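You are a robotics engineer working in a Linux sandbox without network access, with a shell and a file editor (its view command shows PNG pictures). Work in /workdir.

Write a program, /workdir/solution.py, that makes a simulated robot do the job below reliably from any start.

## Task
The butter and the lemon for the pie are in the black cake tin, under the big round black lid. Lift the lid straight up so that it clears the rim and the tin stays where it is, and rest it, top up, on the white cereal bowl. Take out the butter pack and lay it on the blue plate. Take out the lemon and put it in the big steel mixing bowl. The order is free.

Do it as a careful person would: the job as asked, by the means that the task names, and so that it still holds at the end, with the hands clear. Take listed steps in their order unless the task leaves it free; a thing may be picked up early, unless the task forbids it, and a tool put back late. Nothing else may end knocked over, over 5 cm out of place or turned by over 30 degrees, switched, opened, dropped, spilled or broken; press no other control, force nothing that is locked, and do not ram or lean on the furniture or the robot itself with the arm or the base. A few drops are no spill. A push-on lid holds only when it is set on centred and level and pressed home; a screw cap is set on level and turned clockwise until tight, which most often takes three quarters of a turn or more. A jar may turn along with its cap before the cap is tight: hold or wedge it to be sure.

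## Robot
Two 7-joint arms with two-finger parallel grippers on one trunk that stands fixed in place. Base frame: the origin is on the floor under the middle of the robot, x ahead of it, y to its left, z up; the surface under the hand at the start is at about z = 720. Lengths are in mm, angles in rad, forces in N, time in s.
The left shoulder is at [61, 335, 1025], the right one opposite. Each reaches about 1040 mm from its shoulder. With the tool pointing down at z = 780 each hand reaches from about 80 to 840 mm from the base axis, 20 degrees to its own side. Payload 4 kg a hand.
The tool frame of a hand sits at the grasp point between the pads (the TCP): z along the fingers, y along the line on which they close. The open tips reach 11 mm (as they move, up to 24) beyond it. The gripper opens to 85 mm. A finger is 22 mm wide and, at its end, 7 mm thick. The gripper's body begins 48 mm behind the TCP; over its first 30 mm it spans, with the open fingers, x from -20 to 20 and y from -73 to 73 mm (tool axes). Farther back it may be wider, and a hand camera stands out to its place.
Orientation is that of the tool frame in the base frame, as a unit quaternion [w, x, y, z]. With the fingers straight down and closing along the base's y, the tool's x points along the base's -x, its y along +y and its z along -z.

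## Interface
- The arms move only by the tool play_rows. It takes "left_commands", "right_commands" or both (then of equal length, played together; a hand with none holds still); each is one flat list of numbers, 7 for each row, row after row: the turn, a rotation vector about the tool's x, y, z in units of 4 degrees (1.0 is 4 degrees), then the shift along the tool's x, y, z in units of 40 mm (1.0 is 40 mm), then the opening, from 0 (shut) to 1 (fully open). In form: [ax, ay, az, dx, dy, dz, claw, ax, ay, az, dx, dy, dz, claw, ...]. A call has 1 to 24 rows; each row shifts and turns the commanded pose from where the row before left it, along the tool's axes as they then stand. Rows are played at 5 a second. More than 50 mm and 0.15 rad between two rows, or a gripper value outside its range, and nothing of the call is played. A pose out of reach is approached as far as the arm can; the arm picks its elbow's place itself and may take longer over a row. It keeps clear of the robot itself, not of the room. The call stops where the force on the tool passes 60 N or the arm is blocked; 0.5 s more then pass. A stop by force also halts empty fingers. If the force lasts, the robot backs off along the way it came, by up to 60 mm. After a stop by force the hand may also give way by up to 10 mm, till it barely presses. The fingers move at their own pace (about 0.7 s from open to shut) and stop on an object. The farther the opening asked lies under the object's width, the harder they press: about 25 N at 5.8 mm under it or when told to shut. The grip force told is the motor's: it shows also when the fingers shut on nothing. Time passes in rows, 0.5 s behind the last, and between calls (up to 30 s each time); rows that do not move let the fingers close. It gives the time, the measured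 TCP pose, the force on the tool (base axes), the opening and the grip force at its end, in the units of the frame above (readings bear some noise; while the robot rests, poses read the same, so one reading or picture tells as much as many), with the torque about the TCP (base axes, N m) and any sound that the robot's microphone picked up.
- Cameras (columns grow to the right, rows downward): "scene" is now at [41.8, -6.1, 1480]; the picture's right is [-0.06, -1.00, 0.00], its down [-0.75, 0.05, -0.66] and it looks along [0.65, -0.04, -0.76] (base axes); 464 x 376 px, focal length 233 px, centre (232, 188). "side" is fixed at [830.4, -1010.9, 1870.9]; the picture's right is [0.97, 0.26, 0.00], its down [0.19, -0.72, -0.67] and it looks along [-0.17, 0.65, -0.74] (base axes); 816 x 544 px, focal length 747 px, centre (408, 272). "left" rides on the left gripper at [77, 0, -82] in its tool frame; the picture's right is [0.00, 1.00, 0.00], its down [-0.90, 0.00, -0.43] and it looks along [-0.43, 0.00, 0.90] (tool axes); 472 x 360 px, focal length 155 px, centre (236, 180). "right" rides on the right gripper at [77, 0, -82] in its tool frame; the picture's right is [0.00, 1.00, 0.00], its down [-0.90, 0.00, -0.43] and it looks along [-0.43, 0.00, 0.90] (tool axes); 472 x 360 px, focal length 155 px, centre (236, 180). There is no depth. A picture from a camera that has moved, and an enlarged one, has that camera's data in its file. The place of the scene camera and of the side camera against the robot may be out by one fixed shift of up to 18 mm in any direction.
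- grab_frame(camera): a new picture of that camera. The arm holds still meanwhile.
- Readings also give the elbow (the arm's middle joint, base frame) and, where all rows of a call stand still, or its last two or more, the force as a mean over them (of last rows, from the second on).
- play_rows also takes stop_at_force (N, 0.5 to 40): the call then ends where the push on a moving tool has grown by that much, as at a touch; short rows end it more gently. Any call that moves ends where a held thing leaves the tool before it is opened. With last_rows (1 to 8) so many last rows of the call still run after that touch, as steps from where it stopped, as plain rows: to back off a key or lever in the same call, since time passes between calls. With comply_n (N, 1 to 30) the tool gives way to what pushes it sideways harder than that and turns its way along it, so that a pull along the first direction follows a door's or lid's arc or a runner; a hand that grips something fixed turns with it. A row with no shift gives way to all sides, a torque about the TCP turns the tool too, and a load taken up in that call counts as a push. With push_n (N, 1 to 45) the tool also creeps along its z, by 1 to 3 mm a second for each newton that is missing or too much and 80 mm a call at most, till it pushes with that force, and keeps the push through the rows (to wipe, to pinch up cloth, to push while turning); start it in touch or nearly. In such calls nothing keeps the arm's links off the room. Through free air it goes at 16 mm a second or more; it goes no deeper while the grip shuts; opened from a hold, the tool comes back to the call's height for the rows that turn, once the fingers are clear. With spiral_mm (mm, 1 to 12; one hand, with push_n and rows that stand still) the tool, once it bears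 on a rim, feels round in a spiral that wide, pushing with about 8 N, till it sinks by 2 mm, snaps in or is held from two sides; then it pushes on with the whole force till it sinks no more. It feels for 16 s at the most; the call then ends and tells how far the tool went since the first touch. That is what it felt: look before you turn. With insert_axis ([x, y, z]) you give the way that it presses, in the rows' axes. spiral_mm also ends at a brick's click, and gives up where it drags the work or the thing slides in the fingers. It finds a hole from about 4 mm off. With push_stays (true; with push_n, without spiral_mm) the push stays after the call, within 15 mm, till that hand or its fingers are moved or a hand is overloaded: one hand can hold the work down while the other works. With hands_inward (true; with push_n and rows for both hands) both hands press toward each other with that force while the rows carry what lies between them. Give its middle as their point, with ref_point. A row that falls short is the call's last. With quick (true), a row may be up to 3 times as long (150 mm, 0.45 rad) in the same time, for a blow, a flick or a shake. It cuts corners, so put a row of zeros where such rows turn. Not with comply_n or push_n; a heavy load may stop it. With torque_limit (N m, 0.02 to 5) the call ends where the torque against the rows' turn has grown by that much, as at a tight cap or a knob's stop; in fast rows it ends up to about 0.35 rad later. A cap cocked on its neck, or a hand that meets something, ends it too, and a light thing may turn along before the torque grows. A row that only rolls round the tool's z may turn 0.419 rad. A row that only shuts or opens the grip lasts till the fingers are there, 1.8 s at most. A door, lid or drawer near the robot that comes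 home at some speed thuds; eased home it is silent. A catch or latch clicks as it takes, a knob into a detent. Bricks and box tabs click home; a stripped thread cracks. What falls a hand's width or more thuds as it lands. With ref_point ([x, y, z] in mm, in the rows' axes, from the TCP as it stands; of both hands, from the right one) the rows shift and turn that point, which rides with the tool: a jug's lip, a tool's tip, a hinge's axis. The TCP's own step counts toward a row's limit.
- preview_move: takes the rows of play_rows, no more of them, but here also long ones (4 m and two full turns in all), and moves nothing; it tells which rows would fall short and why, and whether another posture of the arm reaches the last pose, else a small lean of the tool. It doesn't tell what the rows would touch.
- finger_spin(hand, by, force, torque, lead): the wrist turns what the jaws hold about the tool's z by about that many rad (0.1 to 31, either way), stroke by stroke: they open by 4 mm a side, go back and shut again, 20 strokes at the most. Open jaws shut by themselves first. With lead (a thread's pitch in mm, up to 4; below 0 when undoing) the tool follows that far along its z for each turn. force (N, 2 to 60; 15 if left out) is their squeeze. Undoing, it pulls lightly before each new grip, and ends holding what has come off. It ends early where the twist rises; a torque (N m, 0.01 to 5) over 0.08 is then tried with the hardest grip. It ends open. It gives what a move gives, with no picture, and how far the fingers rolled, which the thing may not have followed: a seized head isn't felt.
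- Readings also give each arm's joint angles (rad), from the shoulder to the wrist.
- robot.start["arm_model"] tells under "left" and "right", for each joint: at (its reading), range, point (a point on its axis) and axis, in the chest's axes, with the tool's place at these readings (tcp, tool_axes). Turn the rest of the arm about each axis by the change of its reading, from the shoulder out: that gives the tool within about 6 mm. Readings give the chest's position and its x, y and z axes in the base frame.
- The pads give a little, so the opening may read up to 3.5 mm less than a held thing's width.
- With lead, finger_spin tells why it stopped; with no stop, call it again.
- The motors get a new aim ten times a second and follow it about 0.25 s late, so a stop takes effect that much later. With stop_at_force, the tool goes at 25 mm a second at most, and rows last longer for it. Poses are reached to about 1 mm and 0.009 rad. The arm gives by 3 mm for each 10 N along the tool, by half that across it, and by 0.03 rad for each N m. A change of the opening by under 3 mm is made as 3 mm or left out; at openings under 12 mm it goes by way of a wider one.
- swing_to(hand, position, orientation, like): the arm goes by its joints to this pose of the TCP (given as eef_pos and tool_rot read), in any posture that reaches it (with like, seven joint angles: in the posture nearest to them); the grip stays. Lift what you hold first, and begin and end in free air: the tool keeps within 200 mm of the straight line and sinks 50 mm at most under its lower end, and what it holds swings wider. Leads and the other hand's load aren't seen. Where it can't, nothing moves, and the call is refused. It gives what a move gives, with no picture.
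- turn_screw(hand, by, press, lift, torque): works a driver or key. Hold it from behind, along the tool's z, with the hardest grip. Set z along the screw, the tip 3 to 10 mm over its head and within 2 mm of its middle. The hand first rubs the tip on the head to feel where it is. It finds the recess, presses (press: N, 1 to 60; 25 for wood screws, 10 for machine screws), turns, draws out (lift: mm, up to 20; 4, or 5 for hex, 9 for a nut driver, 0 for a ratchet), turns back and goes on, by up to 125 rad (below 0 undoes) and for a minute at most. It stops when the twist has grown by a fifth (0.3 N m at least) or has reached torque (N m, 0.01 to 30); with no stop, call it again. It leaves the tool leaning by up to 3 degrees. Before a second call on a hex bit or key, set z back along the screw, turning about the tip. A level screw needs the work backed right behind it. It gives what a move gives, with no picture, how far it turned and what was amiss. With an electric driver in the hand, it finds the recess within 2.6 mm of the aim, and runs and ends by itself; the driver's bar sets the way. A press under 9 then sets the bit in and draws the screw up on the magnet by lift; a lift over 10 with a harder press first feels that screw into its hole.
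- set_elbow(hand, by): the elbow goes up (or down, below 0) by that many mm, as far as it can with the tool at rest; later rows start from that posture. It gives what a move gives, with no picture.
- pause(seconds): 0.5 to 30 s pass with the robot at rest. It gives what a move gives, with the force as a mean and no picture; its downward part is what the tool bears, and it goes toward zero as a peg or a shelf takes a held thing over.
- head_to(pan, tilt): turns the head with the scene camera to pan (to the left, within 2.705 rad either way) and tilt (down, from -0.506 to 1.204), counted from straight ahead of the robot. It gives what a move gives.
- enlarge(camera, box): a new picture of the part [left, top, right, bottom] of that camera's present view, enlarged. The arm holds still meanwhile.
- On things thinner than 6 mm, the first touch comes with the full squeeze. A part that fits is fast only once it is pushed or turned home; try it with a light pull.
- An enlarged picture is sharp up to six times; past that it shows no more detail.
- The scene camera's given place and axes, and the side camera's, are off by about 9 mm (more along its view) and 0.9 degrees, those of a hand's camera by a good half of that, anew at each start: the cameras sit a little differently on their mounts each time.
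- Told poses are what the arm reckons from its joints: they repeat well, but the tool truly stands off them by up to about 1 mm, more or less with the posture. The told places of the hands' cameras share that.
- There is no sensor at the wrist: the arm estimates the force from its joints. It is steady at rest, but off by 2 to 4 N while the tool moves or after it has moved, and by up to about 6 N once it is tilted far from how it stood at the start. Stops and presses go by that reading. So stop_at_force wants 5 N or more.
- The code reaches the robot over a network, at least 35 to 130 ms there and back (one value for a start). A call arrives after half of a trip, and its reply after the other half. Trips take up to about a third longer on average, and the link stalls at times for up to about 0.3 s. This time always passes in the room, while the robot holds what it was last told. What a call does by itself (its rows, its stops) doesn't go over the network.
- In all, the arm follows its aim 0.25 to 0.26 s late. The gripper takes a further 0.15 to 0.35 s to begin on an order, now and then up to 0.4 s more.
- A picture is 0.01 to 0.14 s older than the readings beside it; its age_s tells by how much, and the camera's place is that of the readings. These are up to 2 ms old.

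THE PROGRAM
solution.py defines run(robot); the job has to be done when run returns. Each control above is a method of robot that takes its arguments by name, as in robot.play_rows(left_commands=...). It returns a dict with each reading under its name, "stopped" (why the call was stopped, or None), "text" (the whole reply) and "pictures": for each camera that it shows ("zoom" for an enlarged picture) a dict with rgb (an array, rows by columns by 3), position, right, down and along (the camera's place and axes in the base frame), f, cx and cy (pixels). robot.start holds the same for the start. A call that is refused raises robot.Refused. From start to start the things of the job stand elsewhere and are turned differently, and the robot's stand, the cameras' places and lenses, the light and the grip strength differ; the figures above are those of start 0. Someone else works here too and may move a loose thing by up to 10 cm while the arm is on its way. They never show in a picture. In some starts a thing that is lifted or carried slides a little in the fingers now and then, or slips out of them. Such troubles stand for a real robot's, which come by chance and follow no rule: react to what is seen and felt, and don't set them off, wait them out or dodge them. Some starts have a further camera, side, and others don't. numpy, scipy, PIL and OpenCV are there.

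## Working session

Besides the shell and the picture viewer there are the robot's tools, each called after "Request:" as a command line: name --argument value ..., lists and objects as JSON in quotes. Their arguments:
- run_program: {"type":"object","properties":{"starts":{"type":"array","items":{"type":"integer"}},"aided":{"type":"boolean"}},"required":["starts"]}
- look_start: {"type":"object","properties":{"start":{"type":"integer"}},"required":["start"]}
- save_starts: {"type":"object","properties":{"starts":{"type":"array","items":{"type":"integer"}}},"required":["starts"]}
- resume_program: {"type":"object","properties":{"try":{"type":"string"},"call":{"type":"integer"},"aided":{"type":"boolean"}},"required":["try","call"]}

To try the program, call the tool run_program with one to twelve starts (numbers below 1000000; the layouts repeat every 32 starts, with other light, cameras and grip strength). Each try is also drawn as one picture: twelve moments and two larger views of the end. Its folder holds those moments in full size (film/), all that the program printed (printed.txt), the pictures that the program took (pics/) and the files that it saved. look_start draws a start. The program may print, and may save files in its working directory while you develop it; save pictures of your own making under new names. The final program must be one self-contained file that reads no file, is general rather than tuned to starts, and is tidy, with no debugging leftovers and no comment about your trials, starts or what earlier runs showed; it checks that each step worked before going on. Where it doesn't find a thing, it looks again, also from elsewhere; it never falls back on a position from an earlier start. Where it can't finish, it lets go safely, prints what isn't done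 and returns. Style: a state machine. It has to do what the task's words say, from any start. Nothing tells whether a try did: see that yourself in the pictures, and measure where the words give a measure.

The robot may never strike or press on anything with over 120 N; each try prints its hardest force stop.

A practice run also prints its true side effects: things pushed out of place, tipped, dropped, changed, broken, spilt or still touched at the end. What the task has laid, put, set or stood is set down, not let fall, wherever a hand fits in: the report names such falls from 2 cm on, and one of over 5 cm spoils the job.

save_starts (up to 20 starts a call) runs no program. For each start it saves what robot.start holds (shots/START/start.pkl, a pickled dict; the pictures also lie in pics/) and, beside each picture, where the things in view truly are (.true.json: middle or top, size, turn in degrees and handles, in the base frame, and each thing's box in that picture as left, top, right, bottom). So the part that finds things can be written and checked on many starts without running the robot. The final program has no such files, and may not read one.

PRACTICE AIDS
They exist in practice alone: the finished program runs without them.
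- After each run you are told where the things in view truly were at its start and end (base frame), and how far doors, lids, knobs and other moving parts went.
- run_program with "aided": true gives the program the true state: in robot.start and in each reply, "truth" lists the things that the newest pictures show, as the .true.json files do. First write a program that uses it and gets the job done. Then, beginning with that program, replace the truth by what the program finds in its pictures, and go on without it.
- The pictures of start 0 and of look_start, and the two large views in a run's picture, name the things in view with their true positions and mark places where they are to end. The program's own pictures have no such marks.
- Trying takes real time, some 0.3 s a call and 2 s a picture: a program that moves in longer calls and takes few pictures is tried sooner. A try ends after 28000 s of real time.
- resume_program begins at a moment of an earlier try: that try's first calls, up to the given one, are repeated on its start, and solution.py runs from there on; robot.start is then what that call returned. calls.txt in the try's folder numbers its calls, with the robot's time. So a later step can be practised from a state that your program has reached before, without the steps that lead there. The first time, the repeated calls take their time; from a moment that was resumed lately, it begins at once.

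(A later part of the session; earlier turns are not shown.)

```bash
cd /workdir; ls; ls runs | tail -20; cat runs/037_start74/calls.txt | head -40
```

```text
__pycache__
build.sh
data.py
edit.py
ex.py
lay.py
lib.py
mont.py
mounts.pkl
pics
runs
shots
solution.py
src
src_all.py
start0
t_c.py
t_cal.py
t_close.py
t_dbg.py
t_fix.py
t_geo.py
t_geo2.py
t_item.py
t_kin.py
t_kin2.py
t_kin3.py
t_part.py
t_plan.py
t_plan2.py
t_plan3.py
t_print.py
t_prof.py
t_round.py
t_score.py
t_tin.py
v
031_start48
032_start35
032_start43
032_start52
032_start56
033_start56
034_start35
035_start11
035_start15
035_start3
036_start67
036_start73
036_start75
036_start88
037_start107
037_start66
037_start74
037_start79
037_start90
037_start95
1 0.1 s preview_move
2 0.2 s preview_move
3 3.2 s play_rows
4 4.4 s pause
5 5.6 s pause
6 6.8 s pause
7 8.0 s pause
8 9.2 s pause
9 10.4 s pause
10 11.7 s pause
11 12.9 s pause
12 14.1 s pause
13 15.3 s pause
14 16.5 s pause
15 17.7 s pause
16 18.9 s pause
17 20.1 s pause
18 21.3 s pause
19 22.5 s pause
20 23.7 s pause
21 24.9 s pause
22 26.1 s pause
23 27.3 s pause
24 28.5 s pause
25 29.7 s pause
26 30.9 s pause
27 32.1 s pause
28 33.3 s pause
```

```bash
cd /workdir; wc -l src/*.py; cat src/a_head.py src/b_motion.py
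```

```text
   47 src/a_head.py
  199 src/b_motion.py
  241 src/c_plan.py
   68 src/d_item.py
  122 src/d_round.py
   41 src/d_truth.py
   52 src/d_view.py
   44 src/e_eyes.py
  223 src/e_job0.py
  477 src/f_job.py
   40 src/x_elbow.py
   47 src/z_dev.py
 1601 total
"""Lift the lid off the cake tin onto the cereal bowl, then put the lemon into the steel
bowl and the butter on the blue plate.

The lid is carried by both hands, cradled on their open fingers. The head camera finds
things roughly; the hand cameras, calibrated against the lid, measure them.
Lengths are in mm and angles in rad, in the base frame. A hand pose is the vector
[x, y, z, yaw, lean_x, lean_y]: the yaw of the camera's side of the hand, and the
direction and angle by which the fingers lean from straight down.
"""
import itertools
from collections import Counter, namedtuple

import cv2
import numpy as np
from scipy import ndimage, signal
from scipy.optimize import least_squares
from scipy.spatial.transform import Rotation

HANDS = ("left", "right")
UP = np.array([0.0, 0.0, 1.0])
TABLE = 720.0
TRAVEL_Z = 920.0            # a hand and its load pass over everything at this height
deg = np.radians


class Trouble(Exception):
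    """A step did not work out."""


def unit(angle):
    return np.array([np.cos(angle), np.sin(angle)])


def bearing(vector):
    return np.arctan2(vector[1], vector[0])


def distance(a, b):
    """Horizontal distance."""
    return float(np.hypot(a[0] - b[0], a[1] - b[1]))


def at_height(point, z):
    """The point or pose, moved straight up or down to a height."""
    return np.array([*point[:2], z, *point[3:]])


# ---------------------------------------------------------------- poses and motion

SHOULDER = {"left": np.array([60.0, 330.0, 1025.0]), "right": np.array([60.0, -330.0, 1025.0])}
WRIST_TO_TCP = 309.5
ARM_SPAN = (280.0, 731.0)                               # shoulder to wrist
MIDDLE_YAW = {"left": deg(320), "right": deg(40)}       # the middle of the last joint's range
YAW_SPAN = deg(125)
FULL_GAP = 85.0
PARK = {"left": np.array([350.0, 400.0, 1060.0, deg(230), 0.0, 0.0]),
        "right": np.array([350.0, -420.0, 1060.0, deg(130), 0.0, 0.0])}
# Joint angles of either parked arm. With the elbows out, hands that lean inward keep their wrists within range.
ELBOW_UP = (-0.3, 0.0, 0.0, 1.8, 0.0, 1.3, 2.5)
ELBOW_OUT = (-1.25, 0.87, -2.05, 1.8, 0.75, 1.78, 1.45)


def axes(pose):
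    """The tool's axes, as columns."""
    c, s = unit(pose[3])
    upright = np.array([[c, s, 0.0], [s, -c, 0.0], [0.0, 0.0, -1.0]])
    return Rotation.from_rotvec([pose[5], -pose[4], 0.0]).as_matrix() @ upright


def hand_yaw(hand, yaw):
    """The same direction, counted within the hand's own range."""
    return MIDDLE_YAW[hand] + (yaw - MIDDLE_YAW[hand] + np.pi) % (2 * np.pi) - np.pi


def pose_from_axes(hand, position, tool):
    z = tool[:, 2]
    lean = unit(bearing(z)) * np.arccos(np.clip(-z[2], -1, 1))
    upright = Rotation.from_rotvec([-lean[1], lean[0], 0.0]).as_matrix() @ tool
    return np.array([*position, hand_yaw(hand, bearing(upright[:, 0])), *lean])


def pose_with(point, in_tool, yaw, lean):
    """The pose that brings a point of the tool frame to a point of the room."""
    pose = np.array([0.0, 0.0, 0.0, yaw, *lean])
    pose[:3] = point - axes(pose) @ in_tool
    return pose


def raised(pose, by):
    return pose + np.array([0, 0, by, 0, 0, 0])


def arm_stretch(hand, pose):
    return np.linalg.norm(pose[:3] - WRIST_TO_TCP * axes(pose)[:, 2] - SHOULDER[hand])


def reach_margin(hand, pose):
    """How far the wrist stays within the arm's span; negative if the pose is out of reach."""
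    if abs(pose[3] - MIDDLE_YAW[hand]) > YAW_SPAN:
        return -100.0
    stretch = arm_stretch(hand, pose)
    return min(stretch - ARM_SPAN[0], ARM_SPAN[1] - stretch)


def within_reach(hand, pose):
    """The pose, drawn toward the shoulder if it lies too far out."""
    pose = pose.copy()
    while arm_stretch(hand, pose) > ARM_SPAN[1] - 8:
        pose[:2] += 2.0 * unit(bearing(SHOULDER[hand] - pose[:3]))
    return pose


def eased(rows):
    """Fractions of a way that starts and ends gently; no step is over 1.5 / rows."""
    u = np.linspace(0, 1, max(int(np.ceil(rows)), 1) + 1)
    return 3 * u ** 2 - 2 * u ** 3


def straight_paths(starts, goals, step):
    """Paths of equal length for the hands, with at most a step between two poses."""
    ways = {hand: goals[hand] - starts[hand] for hand in goals}
    rows = max(max(np.linalg.norm(way[:3]) / step, (abs(way[3]) + np.hypot(*way[4:])) / 0.14) for way in ways.values())
    return {hand: [starts[hand] + s * ways[hand] for s in eased(1.5 * rows)] for hand in goals}


class Arms:
    """Moves the hands and keeps the newest readings."""

    def __init__(self, robot):
        self.robot = robot
        self.now = robot.start
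        self.opening = {hand: min(self.gap(hand), FULL_GAP) for hand in HANDS}
        self.aim = self.poses()         # as last commanded

    def pose(self, hand):
        w, x, y, z = self.now[hand + "_tool_rot"]
        return pose_from_axes(hand, self.now[hand + "_eef_pos"], Rotation.from_quat([x, y, z, w]).as_matrix())

    def poses(self):
        return {hand: self.pose(hand) for hand in HANDS}

    def gap(self, hand):
        return self.now[hand + "_finger_gap"]

    def squeeze(self, hand):
        return self.now[hand + "_finger_force"]

    def near(self, goals, tolerance=5.0):
        errors = [self.pose(hand) - goal for hand, goal in goals.items()]
        return all(np.linalg.norm(e[:3]) < tolerance and np.abs(e[3:]).max() < tolerance / 100 for e in errors)

    def pause(self, seconds):
        self.now = self.robot.pause(seconds=seconds)

    def commands(self, paths):
        commands = {hand + "_commands": [] for hand in paths}
        for hand, path in paths.items():
            for a, b in zip(path, path[1:]):
                turn = Rotation.from_matrix(axes(a).T @ axes(b)).as_rotvec() / deg(4)
                shift = axes(a).T @ (b[:3] - a[:3]) / 40
                commands[hand + "_commands"] += [*turn.tolist(), *shift.tolist(), self.opening[hand] / FULL_GAP]
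        return commands

    def feasible(self, paths):
        """Whether the arms can follow the paths."""
        sparse = {hand: [path[round(k)] for k in np.linspace(0, len(path) - 1, min(len(path), 25))]
                  for hand, path in paths.items()}
        return "fall short" not in self.robot.preview_move(**self.commands(sparse))["text"]

    def follow(self, paths, **options):
        """Play paths of equal length, each from its first pose on. True if they were played to their ends."""
        count = len(next(iter(paths.values()))) - 1
        for rows in np.array_split(np.arange(count), -(-count // 24)):
            part = {hand: path[rows[0]:rows[-1] + 2] for hand, path in paths.items()}
            self.now = self.robot.play_rows(**self.commands(part), **options)
            self.aim.update({hand: path[-1] for hand, path in part.items()})
            if self.now["stopped"] or not self.near({hand: self.aim[hand] for hand in paths}, 9.0):
                self.aim.update(self.reached(part))
                return False
        return True

    def reached(self, paths):
        """The poses up to which the hands have followed their paths."""
        fine = {hand: np.concatenate([np.linspace(a, b, 20) for a, b in zip(path, path[1:])])
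                for hand, path in paths.items()}
        nearest = np.argmin(sum(((poses - self.pose(hand))[:, :3] ** 2).sum(axis=1) for hand, poses in fine.items()))
        return {hand: poses[nearest] for hand, poses in fine.items()}

    def attempt(self, goals, step=45.0, **options):
        """Move the hands straight to their goals, by at most a step for each row. True if they got there."""
        return self.follow(straight_paths(self.poses(), goals, step), **options) and self.near(goals)

    def move(self, goals, step=45.0):
        """Move the hands through free air. A high hand that falls short gets there in another posture."""
        if self.attempt(goals, step):
            return
        for hand, goal in goals.items():
            if not self.now["stopped"] and not self.attempt({hand: goal}, step) and not self.now["stopped"]:
                if min(goal[2], self.pose(hand)[2]) > TRAVEL_Z - 10:
                    self.swing(hand, goal)
        if self.now["stopped"] or not self.near(goals):
            raise Trouble("a hand did not get to its place: %s" % (self.now["stopped"] or "out of reach"))

    def swing(self, hand, goal, posture=ELBOW_UP):
        x, y, z, w = Rotation.from_matrix(axes(goal)).as_quat().tolist()
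        self.now = self.robot.swing_to(hand=hand, position=goal[:3].tolist(), orientation=[w, x, y, z],
                                       like=list(posture))
        self.aim[hand] = self.pose(hand)

    def feel(self, goals, step=20.0):
        """Move the hands where they might touch something, and stop if they do."""
        self.attempt(goals, step, stop_at_force=12)
        if not self.near(goals, 6.0):
            raise Trouble("a hand met something on its way: %s" % (self.now["stopped"] or "out of reach"))

    def back_out(self, hands, by):
        """Draw the hands back along their fingers."""
        poses = {hand: self.pose(hand) for hand in hands}
        self.attempt({hand: pose - [*(by * axes(pose)[:, 2]), 0, 0, 0] for hand, pose in poses.items()}, step=14.0)

    def rise(self, hands):
        """Bring those of the hands that are low straight up to the travelling height."""
        goals = {hand: within_reach(hand, at_height(self.pose(hand), TRAVEL_Z))
                 for hand in hands if self.pose(hand)[2] < TRAVEL_Z - 10}
        if goals:
            self.move(goals, step=35.0)

    def park(self, hands=HANDS, posture=ELBOW_UP):
        """Take empty hands out of the way, open and with the arms in a known posture."""
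        self.rise(hands)
        self.opening.update(dict.fromkeys(hands, FULL_GAP))
        goals = {hand: PARK[hand] for hand in hands if not self.near({hand: PARK[hand]})}
        goals = {hand: goal for hand, goal in goals.items()
                 if self.feasible(straight_paths(self.poses(), {hand: goal}, 45.0))}
        if goals:
            self.move(goals)
        for hand in hands:
            wrist_off = np.abs(np.subtract(self.now[hand + "_joint angles"], posture)[4:]).max()
            if wrist_off > 0.5 or not self.near({hand: PARK[hand]}):
                self.swing(hand, PARK[hand], posture)

    def set_gap(self, hand, gap):
        self.opening[hand] = float(np.clip(gap, 0, FULL_GAP))
        self.follow({hand: [self.pose(hand)] * 2})
```

```bash
cd /workdir; cat src/f_job.py
```

```text
# ---------------------------------------------------------------- the job

STEPS = {LID: "the lid is not on the cereal bowl", LEMON: "the lemon is not in the steel bowl",
         BUTTER: "the butter is not on the plate"}
MOST_TRIES = 5
MOST_TROUBLES = 25
NEARBY = 130.0              # how far from its last place a thing is sought first


class Job:
    """The state machine: each state is a method that returns the next one, or None at the end."""

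    def __init__(self, robot):
        self.arms = Arms(robot)
        self.eyes = Eyes(robot, self.arms)
        self.place = {}         # of each round thing's foot
        self.lying = {}         # how the lemon and the butter lie
        self.done = set()
        self.tries = Counter()
        self.calibrated = False
        self.item = None        # the one in work
        self.grasp = None       # while it is held
        self.lid_source = None  # while the lid is held: its place and the hands' turn when it was taken
        self.at_lid = False     # while the fingers may be under the lid's edge

    def where(self, thing):
        if thing not in self.place:
            raise Trouble("the %s was not found" % thing.name)
        return self.place[thing]

    def others(self, at):
        """The round things that do not stand at a place, with their own places."""
        return [(thing, place) for thing, place in self.place.items() if distance(place, at) > 0.8 * thing.radius]

    def obstacles(self, at):
        return [solid(*other) for other in self.others(at)]

    def sight(self, view, thing):
        """Look for a round thing near its last place."""
        at = self.where(thing)
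        return find_round(view, thing, at, NEARBY, [other for other in self.others(at) if other[0] is not LID])

    def sight_from_head(self, thing):
        return self.sight(self.eyes.from_head(self.where(thing), thing.radius + NEARBY), thing)

    # ------------------------------------------------------------ looking and choosing

    def under_lid(self, lid):
        """The thing that a lid at this place lies on, going by the last places; at first that is the tin."""
        for thing in (TIN, CEREAL_BOWL):
            if lid[2] > TABLE + 40 and distance(self.place.get(thing, lid), lid) < 110:
                return thing
        return None

    def find_things(self):
        """Look over the table, from ever new places, till all the round things are found."""
        found = {}
        for view in self.eyes.over_table():
            for thing, z in ((LID, TIN_TOP), (LID, TABLE), (PLATE, TABLE), (STEEL_BOWL, TABLE), (TIN, TABLE),
                             (CEREAL_BOWL, TABLE)):
                if LID in found and thing is self.under_lid(found[LID]):
                    found[thing] = at_height(found[LID], TABLE)
                elif thing not in found:
                    sighting = find_round(view, thing, at_height(Eyes.TABLE_MIDDLE, z), 500.0, found.items())
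                    if sighting:
                        found[thing] = sighting.at
            if len(found) == 5:
                break
        self.place.pop(LID, None)
        self.place.update(found)

    def lies_in_goal(self, item):
        at = self.where(item.goal)
        return shows_in_goal(self.eyes.from_head(at, 1.5 * item.goal.radius), item, at)

    def survey(self):
        """Find the round things and see which steps hold."""
        self.arms.park()
        self.find_things()
        if LID not in self.place or self.under_lid(self.place[LID]) is not CEREAL_BOWL:
            self.done.discard(LID)
        self.done -= {item for item in (LEMON, BUTTER) if item in self.done and not self.lies_in_goal(item)}
        return self.choose

    def choose(self):
        """Begin the open step that was tried least."""
        if not self.calibrated:
            steps = ["cameras"]
        elif LID in self.place and self.under_lid(self.place[LID]) is TIN:
            steps = [LID]
        else:
            steps = [step for step in STEPS if step not in self.done]
        step = min(steps, key=self.tries.__getitem__, default=None)
        if step is None or self.tries[step] == MOST_TRIES:
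            return None
        self.tries[step] += 1
        if step == "cameras":
            return self.calibrate
        if step is LID:
            return self.take_lid
        self.item = step
        return self.seek_item

    def sight_from_pose(self, hand, pose, thing):
        self.arms.move({hand: pose})
        sighting = self.sight(self.eyes.from_hands(hand)[0], thing)
        if not sighting:
            raise Trouble("the %s hand does not see the %s" % (hand, thing.name))
        self.place[thing] = sighting.at
        return sighting

    def calibrate(self):
        """Look at the lid and the cereal bowl from several sides, to learn how the cameras sit on their mounts."""
        sightings = []
        for hand, side in (("left", 1), ("right", -1)):
            for turn, beyond, away in ((50, 110, 230), (0, 0, 320), (-50, 110, 230)):
                at = self.where(LID)
                target = at + [*(beyond * unit(bearing(at - SHOULDER[hand]))), LID.height]
                pose = view_pose(hand, target, away, MIDDLE_YAW[hand] + side * deg(turn))
                sightings.append(self.sight_from_pose(hand, pose, LID))
            sightings.append(self.sight_from_pose(hand, cradle(self.place[LID], 0.0, HOVER)[hand], LID))
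            if hand == "right" and CEREAL_BOWL in self.place:
                pose = view_pose(hand, at_height(self.place[CEREAL_BOWL], CEREAL_BOWL_TOP), 240, deg(90))
                sightings.append(self.sight_from_pose(hand, pose, CEREAL_BOWL))
            self.arms.park([hand])
        sightings += filter(None, [self.sight_from_head(thing) for thing in (LID, CEREAL_BOWL) if thing in self.place])
        places, misfit = adjust_mounts(sightings)
        if misfit > 3.0:
            for mount in self.eyes.mounts.values():
                mount[:] = 0
            raise Trouble("the pictures disagree by %.0f mm" % misfit)
        self.place.update(places)
        for thing in (PLATE, STEEL_BOWL):
            sighting = thing in self.place and self.sight_from_head(thing)
            if sighting:
                self.place[thing] = sighting.at
        self.calibrated = True
        return self.choose

    # ------------------------------------------------------------ the lid

    def see_lid(self, at, reach):
        """Where the hand cameras see the middle of the lid's underside: a row for each one that does."""
        points = []
        for view in self.eyes.from_hands(*HANDS):
            sighting = find_round(view, LID, at, reach, leniency=0.15)
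            if sighting:
                top = sighting.at + LID.height * UP
                points.append(view.on_level(view.project(top)[None], top[2] + sighting.lift)[0] - LID.height * UP)
        return np.array(points)

    def lid_rests(self, at):
        """Whether the lid is seen to lie level at that place."""
        seen = self.see_lid(at, 40.0)
        return len(seen) > 0 and np.abs(seen[:, 2] - at[2]).max() < 4.5

    def holds_lid(self):
        """Whether the lid keeps the hands apart, or is seen between them."""
        left, right = self.arms.poses().values()
        if distance(left, right) - distance(*self.arms.aim.values()) > 4.0:
            return True
        at = (left + right)[:3] / 2 - WEDGED[0] * UP
        return any(np.linalg.norm(point - at) < 25 for point in self.see_lid(at, 30.0))

    def carry(self, at, turn, stance, step, **options):
        """Move both hands together, as a cradle. True if they got there."""
        return self.arms.follow(cradle_path(self.arms.aim, cradle(at, turn, stance), step), **options)

    def take_lid(self):
        """Slide the fingers of both hands under the lid's edge, and lift it straight up."""
        at = self.where(LID)
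        support = self.under_lid(at)
        if support is None:
            raise Trouble("the fingers cannot get under the lid where it lies")
        at = at_height(at, TABLE + support.height)
        turn = cradle_options([at], [UNDER], self.obstacles(at))[0][1]
        self.arms.park(posture=ELBOW_OUT)
        self.arms.move(cradle(at, turn, HOVER))
        if support is CEREAL_BOWL:
            self.place[LID] = at
            return self.leave_lid
        for stance in (READY, UNDER):
            seen = self.see_lid(at, NEARBY)
            if not len(seen) or distance(seen.mean(axis=0), at) > 20:
                raise Trouble("the lid is not where it was")
            at = seen.mean(axis=0)
            self.at_lid = True
            self.arms.feel(cradle(at, turn, stance), step=10.0 if stance is UNDER else 20.0)
        self.lid_source = at, turn
        self.place[TIN] = at_height(at, TABLE)
        del self.place[LID]
        lifted = (all(self.carry(at, turn, stance, 6.0) for stance in RAISING)
                  and self.carry(at_height(at, CARRY_Z), turn, SQUEEZED, 15.0))
        if not (lifted and self.holds_lid()):
            raise Trouble("the lid did not come up in the hands")
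        return self.lay_lid

    def carry_over(self, options):
        """Carry the lid over the first of the places that the arms can get to. Gives that place and turn."""
        for (at, turn), bulge in itertools.product(options[:30], (0.0, 60.0, 120.0)):
            paths = cradle_path(self.arms.aim, cradle(at_height(at, CARRY_Z), turn, SQUEEZED), 30.0, bulge)
            whole = {hand: path + [cradle(at, turn, READY)[hand]] for hand, path in paths.items()}
            margin = min(reach_margin(hand, pose) for hand, path in whole.items() for pose in path[1:])
            if margin > 0 and self.arms.feasible(whole):
                if not self.arms.follow(paths):
                    raise Trouble("the hands were stopped while they carried the lid")
                return at, turn
        raise Trouble("the hands find no way to carry the lid")

    def cereal_bowl_moved(self):
        sighting = self.sight_from_head(CEREAL_BOWL)
        moved = sighting and distance(sighting.at, self.place[CEREAL_BOWL]) > 10
        if moved:
            self.place[CEREAL_BOWL] = sighting.at
        return moved

    def lay_lid(self):
        """Lower the lid onto the cereal bowl, and let go only if it stays there when the hands ease off."""
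        self.cereal_bowl_moved()
        for _ in range(3):
            bowl = self.place[CEREAL_BOWL]
            aside = np.array([*unit(bearing(bowl - self.place[TIN])), 0.0])
            places = [at_height(bowl, CEREAL_BOWL_TOP) + off_centre * aside for off_centre in (0, 4, 8, 12, 16)]
            at, turn = self.carry_over(cradle_options(places, [WEDGED, LOOSE], self.obstacles(bowl)))
            if not self.holds_lid():
                raise Trouble("the lid is not in the hands")
            if self.cereal_bowl_moved():
                continue
            if self.carry(at + 12 * UP, turn, SQUEEZED, 20.0, stop_at_force=15):
                self.carry(at - 2 * UP, turn, SQUEEZED, 4.0, stop_at_force=12)
            if self.arms.near(cradle(at, turn, WEDGED), 8.0):
                self.carry(at, turn, LOOSE, 4.0)
                if self.lid_rests(at):
                    self.lid_source = None
                    self.place[LID] = at
                    self.carry(at, turn, READY, 14.0)
                    self.at_lid = False
                    self.arms.move(cradle(at, turn, HOVER))
                    return self.leave_lid
                self.carry(at, turn, SQUEEZED, 4.0)
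            self.carry(at_height(at, CARRY_Z), turn, SQUEEZED, 15.0)
            self.carry_over([self.lid_source])
            self.cereal_bowl_moved()
        raise Trouble("the lid does not come to rest on the cereal bowl")

    def leave_lid(self):
        """With the hands above the lid, see that it lies well."""
        if not self.lid_rests(self.place[LID]):
            raise Trouble("the lid does not lie level on the cereal bowl")
        self.done.add(LID)
        self.arms.park()
        return self.choose

    def return_lid(self):
        """Put the lid back where it was taken from."""
        at, turn = self.carry_over([self.lid_source])
        for stance in (*RAISING[::-1], UNDER):
            if not self.carry(at, turn, stance, 8.0, stop_at_force=20):
                break

    # ------------------------------------------------------------ the lemon and the butter

    def in_tin(self, point):
        return TIN in self.place and distance(point, self.place[TIN]) < TIN.radius

    def see_items(self, view, items, near):
        """Note how the items lie near a point, in the tin or outside it. True if the item in work is among them."""
        if self.in_tin(near):
            sighting = self.sight(view, TIN)
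            if not sighting:
                return False
            self.place[TIN] = sighting.at
            floor, allowed = FLOOR, disc_mask(view, at_height(sighting.at, TIN_TOP), TIN.radius)
        else:
            on_lid = LID in self.place and distance(near, self.place[LID]) < LID.radius
            floor = self.place[LID][2] + LID.edges[2][1] if on_lid else TABLE
            allowed = disc_mask(view, at_height(near, floor), NEARBY + 50) & self.off_goal(view)
        for item in items:
            self.lying[item] = find_item(view, item, floor, allowed)
        return self.lying[self.item] is not None

    def off_goal(self, view):
        goal = self.item.goal
        return ~disc_mask(view, self.where(goal) + goal.height * UP, goal.radius + 5)

    def look_at_items(self, near):
        hand = self.item.hand
        self.arms.move({hand: view_pose(hand, at_height(near, TABLE + 30), 250, MIDDLE_YAW[hand] + deg(45))})
        return self.see_items(self.eyes.from_hands(hand)[0], (LEMON, BUTTER), near)

    def seek_item(self):
        """Look for the item in the tin, else in its goal, else all over the table."""
        if self.look_at_items(self.where(TIN)):
            return self.take_item
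        self.arms.park()
        if self.lies_in_goal(self.item):
            return self.finish_item
        for view in self.eyes.over_table():
            allowed = disc_mask(view, Eyes.TABLE_MIDDLE, 560.0) & self.off_goal(view)
            for floor in (TABLE, CEREAL_BOWL_TOP + LID.edges[2][1]):
                lying = find_item(view, self.item, floor, allowed)
                if lying and self.look_at_items(lying.centre):
                    return self.take_item
                self.arms.park()
        raise Trouble("the %s was not found" % self.item.name)

    def plan_grasp(self):
        lying = self.lying[self.item]
        obstacles = [item_solid(other) for other in self.lying.values() if other and other is not lying]
        for thing, at in self.place.items():
            if thing is TIN and self.in_tin(lying.centre):
                obstacles.append(hollow(TIN_INSIDE, at))
            elif thing is LID and distance(at, lying.centre) < LID.radius:
                obstacles.append(solid(LID, at - 8 * UP))
            else:
                obstacles.append(solid(thing, at))
        return plan_grasp(lying, obstacles)

    def holds_item(self):
        hand = self.item.hand
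        return self.arms.squeeze(hand) > 2.5 and self.arms.gap(hand) > self.grasp.lying.size[1] - 20

    def check_hold(self):
        if not self.holds_item():
            raise Trouble("the %s is not in the hand" % self.item.name)

    def close_on(self, lying):
        """Shut the fingers: fully on the lemon, and on the soft butter just so far that they bear on it."""
        hand = self.item.hand
        for gap in [0.0] if self.item is LEMON else lying.size[1] - np.array([3.0, 4.5, 6.0, 7.5]):
            if gap and self.arms.gap(hand) < gap + 5:
                self.arms.set_gap(hand, gap + 8)
            self.arms.set_gap(hand, gap)
            self.arms.pause(1.0)
            if self.arms.squeeze(hand) > 3.5:
                break

    def take_item(self):
        """Hover over the item, look again, and take it by its width."""
        hand = self.item.hand
        for _ in range(4):
            grasp = self.plan_grasp()
            self.arms.opening[hand] = grasp.gap
            self.arms.move({hand: within_reach(hand, at_height(grasp.pose, max(grasp.pose[2] + 100, TIN_TOP + 50)))})
            if not self.see_items(self.eyes.from_hands(hand)[0], [self.item], grasp.lying.centre):
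                raise Trouble("the %s is not where it was" % self.item.name)
            if distance(grasp.lying.centre, self.lying[self.item].centre) > 8:
                self.arms.rise([hand])
                if not self.look_at_items(self.lying[self.item].centre):
                    raise Trouble("the %s is not where it was" % self.item.name)
                continue
            grasp = self.plan_grasp()
            self.arms.opening[hand] = grasp.gap
            self.arms.move({hand: within_reach(hand, at_height(grasp.pose, self.arms.pose(hand)[2]))})
            self.arms.feel({hand: grasp.pose})
            self.grasp = grasp
            self.close_on(grasp.lying)
            self.check_hold()
            centre = grasp.lying.centre
            cramped = not grasp.firm and self.in_tin(centre) and distance(centre, self.place[TIN]) > 12
            return self.shift_item if cramped and sum(map(bool, self.lying.values())) == 1 else self.put_item
        raise Trouble("the %s does not lie still" % self.item.name)

    def set_down(self, pose):
        """Lower the held item till it touches, and let go. False if it was stopped well above its place."""
        hand = self.item.hand
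        if self.arms.pose(hand)[2] < pose[2] + 30 or self.arms.attempt({hand: raised(pose, 20)}, 20.0, stop_at_force=8):
            self.arms.attempt({hand: raised(pose, -3)}, 3.0, stop_at_force=6)
        if not self.arms.near({hand: raised(pose, 8)}, 16.0):
            return False
        self.arms.set_gap(hand, self.arms.gap(hand) + (12 if self.item is LEMON else 22))
        self.grasp = None
        return True

    def shift_item(self):
        """Near the tin's wall only a shallow grip is possible: move the item to the middle, to take it anew."""
        hand, pose, lying = self.item.hand, self.grasp.pose, self.grasp.lying
        shifted = np.array([*(pose[:2] + (self.place[TIN] - lying.centre)[:2]), *pose[2:]])
        self.arms.move({hand: raised(pose, 6)}, step=10.0)
        self.arms.feel({hand: raised(shifted, 6)}, step=15.0)
        if not self.set_down(shifted):
            raise Trouble("the %s cannot be set down in the tin" % self.item.name)
        self.arms.move({hand: raised(shifted, 100)}, step=25.0)
        if not self.see_items(self.eyes.from_hands(hand)[0], [self.item], self.place[TIN]):
            raise Trouble("the %s is not where it was put" % self.item.name)
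        if distance(self.lying[self.item].centre, lying.centre) < 5:
            raise Trouble("the %s did not come along" % self.item.name)
        return self.take_item

    def see_goal(self, tolerance):
        """Look again at the plate or the steel bowl. Gives how far it is off its noted place; None if it is unseen."""
        goal = self.item.goal
        sighting = self.sight(self.eyes.from_hands(self.item.hand)[0], goal) or self.sight_from_head(goal)
        if not sighting:
            return None
        off = distance(sighting.at, self.place[goal])
        if off > tolerance + 10 * (sighting.view.camera == "scene"):
            self.place[goal] = sighting.at
            return off
        return 0.0

    def move_over_goal(self):
        """Bring the held item high over its goal. Gives the pose that sets it down there."""
        hand, at = self.item.hand, self.place[self.item.goal]
        if self.item is LEMON:
            pose = plan_bowl(self.grasp, at)
        else:
            pose = plan_laying(self.grasp, at_height(at, PLATE_FLOOR), self.obstacles(at))
        self.arms.move({hand: within_reach(hand, at_height(pose, TRAVEL_Z))})
        return pose

    def put_item(self):
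        """Carry the item over its goal, looking at that on the way down, and set it down there."""
        hand = self.item.hand
        for _ in range(5):
            self.arms.rise([hand])
            self.check_hold()
            self.see_goal(12.0)
            pose = self.move_over_goal()
            from_above = self.see_goal(2.0)
            if from_above:
                pose = self.move_over_goal()
            self.arms.attempt({hand: raised(pose, 50)}, 25.0, stop_at_force=8)
            from_near = self.see_goal(12.0)
            self.check_hold()
            in_place = from_near == 0 or from_near is None and from_above is not None
            if in_place and self.set_down(pose):
                return self.leave_item
        raise Trouble("the %s cannot be set down in its place" % self.item.name)

    def leave_item(self):
        item, hand = self.item, self.item.hand
        self.arms.rise([hand])
        arrived = shows_in_goal(self.eyes.from_hands(hand)[0], item, self.place[item.goal])
        self.arms.park([hand])
        if not arrived:
            raise Trouble("the %s does not show in its place" % item.name)
        return self.finish_item

    def finish_item(self):
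        self.done.add(self.item)
        return self.survey if len(self.done) == len(STEPS) else self.choose

    # ------------------------------------------------------------ after a trouble

    def let_go(self):
        """Put back what the hands still hold."""
        self.arms.pause(0.5)
        if self.lid_source and self.holds_lid():
            self.return_lid()
        self.lid_source = None
        if self.at_lid:
            self.arms.back_out(HANDS, 48.0)
            self.at_lid = False
        if self.grasp and self.holds_item():
            hand, pose = self.item.hand, self.grasp.pose
            if distance(self.arms.pose(hand), pose) > 8:
                self.arms.rise([hand])
                self.arms.move({hand: within_reach(hand, at_height(pose, TRAVEL_Z))})
            if not self.set_down(pose):
                self.arms.set_gap(hand, self.grasp.gap)
        self.grasp = None
        return self.survey


def run(robot):
    job = Job(robot)
    state, troubles = job.survey, 0
    while state:
        try:
            state = state()
        except (Trouble, robot.Refused) as trouble:
            print("%s: %s" % (state.__name__, trouble))
            troubles += 1
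            state = job.let_go if troubles <= MOST_TROUBLES else None
    undone = [text for step, text in STEPS.items() if step not in job.done]
    print("Not done: %s." % "; ".join(undone) if undone else "Done.")
```

```bash
cd /workdir; cat src/c_plan.py src/d_view.py src/e_eyes.py
```

```text
# ---------------------------------------------------------------- shapes and clearance

# A round thing shows circular edges. An edge has a radius, a height over the thing's foot, and gets
# brighter (1) or darker (-1) outward, or either (0). A sighting counts from the least score on.
Round = namedtuple("Round", "name colour radius height least_score edges")
LID = Round("lid", "black", 121.0, 32.0, 0.4, ((120.3, 28.4, 1), (104.5, 31.7, 1), (100.0, 23.5, -1)))
TIN = Round("cake tin", "black", 105.0, 75.0, 0.5, ((105.0, 74.5, 1),))
CEREAL_BOWL = Round("cereal bowl", "white", 75.0, 68.0, 0.56, ((75.0, 68.0, 0),))
PLATE = Round("plate", "blue", 100.0, 20.0, 0.4, ((99.3, 20.0, 0),))
STEEL_BOWL = Round("steel bowl", "steel", 130.0, 125.0, 0.42, ((129.5, 125.0, 0), (124.0, 120.0, 0)))
TIN_TOP, CEREAL_BOWL_TOP = TABLE + 75.0, TABLE + 68.0
FLOOR = TABLE + 4.0                                     # inside the tin and the steel bowl
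PLATE_FLOOR = TABLE + 6.0
TIN_INSIDE = ((95.0, FLOOR), (100.0, TIN_TOP))
STEEL_BOWL_INSIDE = ((56.0, FLOOR), (71.0, TABLE + 19), (82.0, TABLE + 32), (96.0, TABLE + 54),
                     (109.0, TABLE + 80), (118.0, TABLE + 103), (124.0, TABLE + 125))
CAMERA_IN_TOOL = np.array([77.0, 0.0, -82.0])


def tip_length(gap):
    """How far the finger tips reach beyond the TCP."""
    return np.sqrt(57.0 ** 2 - (gap / 2 - 5.2) ** 2) - 32.1


def hand_points(gap):
    """Points on the outline of the hand, in the tool frame."""
    h, tip = gap / 2, tip_length(gap)
    bars = (  # half width in x, then the two ends as (y, z)
        (11, (h, tip), (h, tip - 38)), (11, (h + 7.5, tip), (h + 7.5, tip - 38)),
        (8, (h + 13.5, tip - 7), (h + 13.5, tip - 40)), (15, (h + 16, tip - 42), (h + 32.5, tip - 47)),
        (15, (h + 32.5, tip - 47), (62 + gap / 9, tip - 100)), (20, (h + 8, tip - 45), (13, -78)),
        (15, (0, -50), (22, -50)), (15, (42, -80), (38, -103)))
    points = [(x, side * y, z) for half, a, b in bars for y, z in np.linspace(a, b, 6)
              for x in (-half, 0, half) for side in (-1, 1)]
    points += [(*(37.5 * unit(angle)), z) for angle in deg(np.arange(0, 360, 22.5)) for z in range(-103, -240, -12)]
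    points += itertools.product((-54,), (-18, 0, 18), (-84, -96, -108, -120))
    points += itertools.product((63, 97), (-14, 14), (-84, -115))
    points += itertools.product((77,), (-48, 0, 48), (-144, -167))
    return np.array(points, float)


def placed(points, pose):
    return pose[:3] + points @ axes(pose).T


def corner_distance(a, b):
    """Signed distance from a convex corner, given the distances from its two faces."""
    return np.hypot(np.maximum(a, 0), np.maximum(b, 0)) + np.minimum(np.maximum(a, b), 0)


def solid(thing, at):
    """A function that gives the distance of points from a round thing standing at a place."""
    return lambda p: corner_distance(np.hypot(*(p[:, :2] - at[:2]).T) - thing.radius, p[:, 2] - at[2] - thing.height)


def hollow(inside, at):
    """A function that gives the distance of points from the wall of a vessel that they reach into."""
    radii, heights = np.array(inside).T
    slope = np.gradient(radii, heights)

    def gap(p):
        r = np.hypot(*(p[:, :2] - at[:2]).T)
        to_wall = (np.interp(p[:, 2], heights, radii) - r) / np.hypot(1, np.interp(p[:, 2], heights, slope))
        return np.minimum(corner_distance(to_wall, p[:, 2] - heights[-1]), p[:, 2] - heights[0])
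    return gap


def clearance(points, obstacles):
    return min([points[:, 2].min() - TABLE] + [obstacle(points).min() for obstacle in obstacles])


def view_pose(hand, target, away, yaw=None):
    """The most upright pose within reach from which the hand's camera sees the target, clear of the fingers."""
    outward = bearing(target - SHOULDER[hand])
    yaw = hand_yaw(hand, PARK[hand][3] if yaw is None else yaw)
    in_tool = CAMERA_IN_TOOL + away * np.array([-0.1, 0.0, 1.0])
    for lean in deg(np.arange(0, 56, 4)):
        pose = pose_with(target, in_tool, yaw, lean * unit(outward))
        pose[2] = max(pose[2], TRAVEL_Z)
        if arm_stretch(hand, pose) < ARM_SPAN[1] - 20:
            break
    return within_reach(hand, pose)


# ---------------------------------------------------------------- planning: the lid

CRADLE_LEAN = deg(40)
# Stances of the two hands: the TCPs' height over the lid's underside, and their distance from its axis.
HOVER = (150.0, 144.0)
READY = (29.5, 144.0)       # beside the lid, in line with the next
UNDER = (-7.5, 113.0)       # tips under its edge, clear of the tin
RAISING = ((18.0, 113.0), (40.0, 97.0))     # up past the rim, then closing in
WEDGED = (-15.5, 100.5)     # the lid sits between fingers and knuckles
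SQUEEZED = (-15.5, 97.0)    # as commanded, so that the arms press a little
LOOSE = (-18.0, 105.0)      # just off the lid
CARRY_Z = TABLE + 170.0     # of the lid's underside


def cradle(at, turn, stance):
    """Both hands' poses about a lid whose underside is centred at a point."""
    poses = {}
    for hand, yaw in (("left", deg(270) + turn), ("right", deg(90) + turn)):
        inward = unit(yaw)
        poses[hand] = np.array([*(at[:2] - stance[1] * inward), at[2] + stance[0], yaw, *(CRADLE_LEAN * inward)])
    return poses


def cradle_options(places, stances, obstacles):
    """Places for the lid (the first given is preferred) and turns of the hands about it, the best first."""
    points = hand_points(FULL_GAP)
    options = []
    for at, turn in itertools.product(places, deg(np.arange(-60, 76, 3))):
        poses = [item for stance in (READY, *stances) for item in cradle(at, turn, stance).items()]
        room = min(clearance(placed(points, pose), obstacles) for _, pose in poses)
        poses += cradle(at_height(at, CARRY_Z), turn, READY).items()
        reach = min(reach_margin(*item) for item in poses)
        if room > 2 and reach > 0:
            merit = min(room, 12) + min(reach, 30) / 8 - 8 * abs(turn) - 0.6 * distance(at, places[0])
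            options.append((merit, at, turn))
    if not options:
        raise Trouble("the two hands cannot both get to the lid's place")
    return [option[1:] for option in sorted(options, key=lambda option: -option[0])]


def cradle_path(starts, goals, step, bulge=0.0):
    """Paths from one cradle to another that keep the hands opposite; they may bulge away from the robot."""
    def state(poses):
        left, right = poses["left"], poses["right"]
        return np.array([*(left[:3] + right[:3]) / 2, left[3] - deg(270), distance(left, right) / 2])

    def poses(s):
        return cradle(s[:3], s[3], (0.0, s[4]))

    first, way = state(starts), state(goals) - state(starts)
    rows = max((np.linalg.norm(way[:3]) + abs(way[4]) + 150 * abs(way[3]) + 1.5 * bulge) / step, abs(way[3]) / 0.1)
    offset = {hand: starts[hand] - poses(first)[hand] for hand in HANDS}
    return {hand: [poses(first + s * way + [bulge * np.sin(np.pi * s), 0, 0, 0, 0])[hand] + (1 - s) * offset[hand]
                   for s in eased(1.5 * rows)] for hand in HANDS}


# ---------------------------------------------------------------- planning: lemon and butter

# Sizes are (length, width, height) for each way of lying; holds are how far the finger tips go past the middle.
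Item = namedtuple("Item", "name colour goal hand sizes corner_radius holds lean")
LEMON = Item("lemon", "yellow", STEEL_BOWL, "right", ((86.0, 58.0, 57.0),), 28.0, (14.0, 9.0, 4.0), 0.0)
BUTTER = Item("butter", "blue", PLATE, "left", ((100.0, 62.0, 40.0), (100.0, 40.0, 62.0)), 2.0,
              (11.0, 5.0, -3.0, -7.0, -10.0), deg(20))
Lying = namedtuple("Lying", "item centre yaw size")
Grasp = namedtuple("Grasp", "pose gap firm lying")
FIRM_HOLD = 5.0


def item_solid(lying):
    """A function that gives the distance of points from the lemon or the butter."""
    turn = Rotation.from_rotvec(lying.yaw * UP).as_matrix()
    radius = lying.item.corner_radius

    def gap(p):
        q = np.abs((p - lying.centre) @ turn) - np.array(lying.size) / 2 + radius
        return np.linalg.norm(np.maximum(q, 0), axis=1) + np.minimum(q.max(axis=1), 0) - radius
    return gap


def plan_grasp(lying, obstacles):
    """The best grasp across the item's width that leaves the hand clear of the obstacles."""
    item, width = lying.item, lying.size[1]
    closed = hand_points(width)
    opened = {gap: hand_points(gap) for gap in {min(width + extra, FULL_GAP) for extra in (9, 14, 22)}}
    skews = (0, -15, 15) if item is LEMON else (0,)
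    options = []
    for flip, skew, lean, shift, hold in itertools.product(
            (0, np.pi), deg(skews), deg((0, 10, 20, -10, -20, 30, -30)), (0, -7, 7), item.holds):
        yaw = hand_yaw(item.hand, lying.yaw + flip + skew)
        point = lying.centre + shift * np.array([*unit(yaw), 0])
        pose = pose_with(point, np.array([0, 0, tip_length(width) - hold]), yaw, lean * unit(yaw))
        if min(reach_margin(item.hand, pose), reach_margin(item.hand, raised(pose, 70))) < 0:
            continue
        closed_room = clearance(placed(closed, pose), obstacles)
        for gap, points in opened.items():
            room = min(closed_room, clearance(placed(points, pose), obstacles))
            merit = (4 * min(room, 2.5) + min(room, 6) + min(gap - width, 16) / 4 + 0.35 * hold
                     - 6 * abs(lean - item.lean) - 8 * abs(skew) - 0.3 * abs(shift)
                     - 0.5 * abs(yaw - MIDDLE_YAW[item.hand]))
            if room > -1:
                options.append((merit, Grasp(pose, gap, hold >= FIRM_HOLD, lying)))
    if not options:
        raise Trouble("the hand cannot get round the " + item.name)
    return max(options, key=lambda option: option[0])[1]


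def held_point(grasp):
    """The middle of the held item in the tool frame."""
    return axes(grasp.pose).T @ (grasp.lying.centre - grasp.pose[:3])


def plan_laying(grasp, at, obstacles):
    """The pose that lays the held item on the surface at a point, the way up that it lay before."""
    hand = grasp.lying.item.hand
    centre = at + UP * grasp.lying.size[2] / 2
    outward = unit(bearing(at - SHOULDER[hand]))
    points = hand_points(grasp.gap)
    options = []
    for turn, tip_over, short in itertools.product(deg(np.arange(-180, 180, 10)), deg((0, 6, 12)), (0, 15, 30)):
        lean = Rotation.from_rotvec(turn * UP).apply([*grasp.pose[4:], 0])[:2] + tip_over * outward
        yaw = hand_yaw(hand, grasp.pose[3] + turn)
        pose = pose_with(centre - short * np.array([*outward, 0]), held_point(grasp), yaw, lean)
        if min(reach_margin(hand, pose), reach_margin(hand, raised(pose, 50))) < 0:
            continue
        room = clearance(placed(points, pose)[points[:, 2] < -20], obstacles)
        if room > 2:
            merit = (min(room, 20) + 10 * lean @ outward + 2 * unit(yaw) @ outward - 100 * tip_over - 0.5 * short)
            options.append((merit, pose))
    if not options:
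        raise Trouble("the place for the %s is out of reach" % grasp.lying.item.name)
    return max(options, key=lambda option: option[0])[1]


def plan_bowl(grasp, bowl):
    """The pose that brings the held lemon lowest into the steel bowl, with the hand clear of the wall."""
    hand, size = grasp.lying.item.hand, grasp.lying.size
    wall = hollow(STEEL_BOWL_INSIDE, bowl)
    outward = bearing(bowl - SHOULDER[hand])
    outline = hand_points(size[1] + 8)
    peel = held_point(grasp) + Rotation.from_rotvec(grasp.lying.yaw * UP).apply(
        np.insert(unit(deg(np.arange(0, 360, 15))).T, 1, 0, axis=1) * size / 2) @ axes(grasp.pose)
    options = []
    for lean, offset in itertools.product(deg(np.arange(10, 58, 2.0)), np.arange(-92, 45, 4)):
        centre = np.array([*(bowl[:2] + offset * unit(outward)), 0.0])
        pose = pose_with(centre, held_point(grasp), hand_yaw(hand, outward), lean * unit(outward))
        body, fruit = placed(outline, pose), placed(peel, pose)
        low, high = FLOOR + 20, TABLE + 170
        while high - low > 1:
            z = (low + high) / 2
            clear = wall(body + z * UP).min() > 2 and wall(fruit + z * UP).min() > 0
            low, high = (low, z) if clear else (z, high)
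        if reach_margin(hand, raised(pose, high)) >= 0:
            room = wall(body + high * UP).min()
            options.append((-high + 0.4 * min(room, 20) - 0.04 * abs(offset) - 3 * lean, raised(pose, high)))
    if not options:
        raise Trouble("the steel bowl is out of reach")
    return max(options, key=lambda option: option[0])[1]
# ---------------------------------------------------------------- pictures

class View:
    """A picture and its camera. The mount is the camera's error: a shift and a turn, in its own axes."""

    def __init__(self, camera, picture, mount):
        self.camera, self.mount = camera, mount
        self.rgb = np.asarray(picture["rgb"], np.float32)
        self.white = np.percentile(self.rgb.mean(axis=-1), 93)
        self.told_origin = np.array(picture["position"], float)
        self.told_axes = np.column_stack([picture[name] for name in ("right", "down", "along")]).astype(float)
        self.focal, self.centre = picture["f"], np.array([picture["cx"], picture["cy"]]) - 0.5

    def frame(self):
        return (self.told_origin + self.told_axes @ self.mount[:3],
                self.told_axes @ Rotation.from_rotvec(self.mount[3:]).as_matrix())

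    def project(self, points):
        origin, turn = self.frame()
        seen = (points - origin) @ turn
        return self.centre + self.focal * seen[..., :2] / np.maximum(seen[..., 2:], 1.0)

    def on_level(self, pixels, z):
        """Where the rays through the pixels meet the level z."""
        origin, turn = self.frame()
        rays = np.column_stack([(pixels - self.centre) / self.focal, np.ones(len(pixels))]) @ turn.T
        return origin + rays * ((z - origin[2]) / np.minimum(rays[:, 2], -0.05))[:, None]

    def mm_per_pixel(self, points):
        origin, turn = self.frame()
        return np.maximum((points - origin) @ turn[:, 2], 40.0) / self.focal

    def sample(self, points, blur=0.5):
        """The colours at a grid of points, and which of the points lie in the picture."""
        pixels = self.project(points).astype(np.float32)
        inside = ((pixels > 1) & (pixels < np.array(self.rgb.shape[1::-1]) - 2)).all(axis=-1)
        rgb = cv2.GaussianBlur(self.rgb, (0, 0), blur)
        return cv2.remap(rgb, pixels[..., 0], pixels[..., 1], cv2.INTER_LINEAR, borderMode=cv2.BORDER_REPLICATE), inside

    def likeness(self, colour, rgb):
        """How well each pixel suits a colour, from 0 to 1."""
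        red, green, blue = np.moveaxis(rgb, -1, 0)
        if colour == "blue":
            return np.clip(((blue - red) / (blue + red + 30) - 0.1) / 0.14, 0, 1)
        if colour == "yellow":
            level = np.minimum(red, 1.25 * green)
            return np.clip(((level - blue) / (level + blue + 16) - 0.35) / 0.2, 0, 1)
        level = rgb.mean(axis=-1) / self.white
        shade = {"black": (0.8 - level) / 0.3, "white": (level - 0.35) / 0.25, "steel": 1.0}[colour]
        saturation = np.ptp(rgb, axis=-1) / (rgb.max(axis=-1) + 25)
        return np.clip(shade, 0, 1) * np.clip((0.45 - saturation) / 0.2, 0, 1)


class Eyes:
    """Takes pictures, with the cameras' mounts as far as they are known."""

    TABLE_MIDDLE = np.array([620.0, 30.0, TABLE])
    HEAD_POSES = ((0.0, 0.95), (-0.4, 0.85), (0.35, 0.85))
    LOOKOUTS = (("right", 450, -250), ("left", 500, 100), ("right", 780, -180), ("left", 700, 180))

    def __init__(self, robot, arms):
        self.robot, self.arms = robot, arms
        self.mounts = {camera: np.zeros(6) for camera in ("scene", *HANDS)}
        self.head_pose = self.whole = None

    def grab(self, camera):
        return View(camera, self.robot.grab_frame(camera=camera)["pictures"][camera], self.mounts[camera])

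    def from_hands(self, *hands):
        self.arms.pause(0.5)
        return [self.grab(hand) for hand in hands]

    def from_head(self, middle=TABLE_MIDDLE, reach=520.0, head_pose=HEAD_POSES[0]):
        """An enlarged picture of what lies within reach of the middle."""
        if head_pose != self.head_pose:
            self.robot.head_to(pan=head_pose[0], tilt=head_pose[1])
            self.arms.pause(0.5)
            self.head_pose, self.whole = head_pose, self.grab("scene")
        size, target = np.array(self.whole.rgb.shape[1::-1]), middle + 50 * UP
        half = size / 2 * min(2 * reach / self.whole.mm_per_pixel(target) / size[1], 1)
        centre = np.clip(self.whole.project(target), half, size - half)
        box = np.round([*(centre - half), *(centre + half)]).astype(int).tolist()
        return View("scene", self.robot.enlarge(camera="scene", box=box)["pictures"]["zoom"], self.mounts["scene"])

    def over_table(self):
        """Pictures of the table from more and more places. The hands are empty and parked."""
        yield self.from_head()
        for head_pose in self.HEAD_POSES[1:]:
            yield self.from_head(reach=800.0, head_pose=head_pose)
        for hand, x, y in self.LOOKOUTS:
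            self.arms.move({hand: view_pose(hand, np.array([x, y, TABLE]), 400)})
            view, = self.from_hands(hand)
            self.arms.park([hand])
            yield view
```

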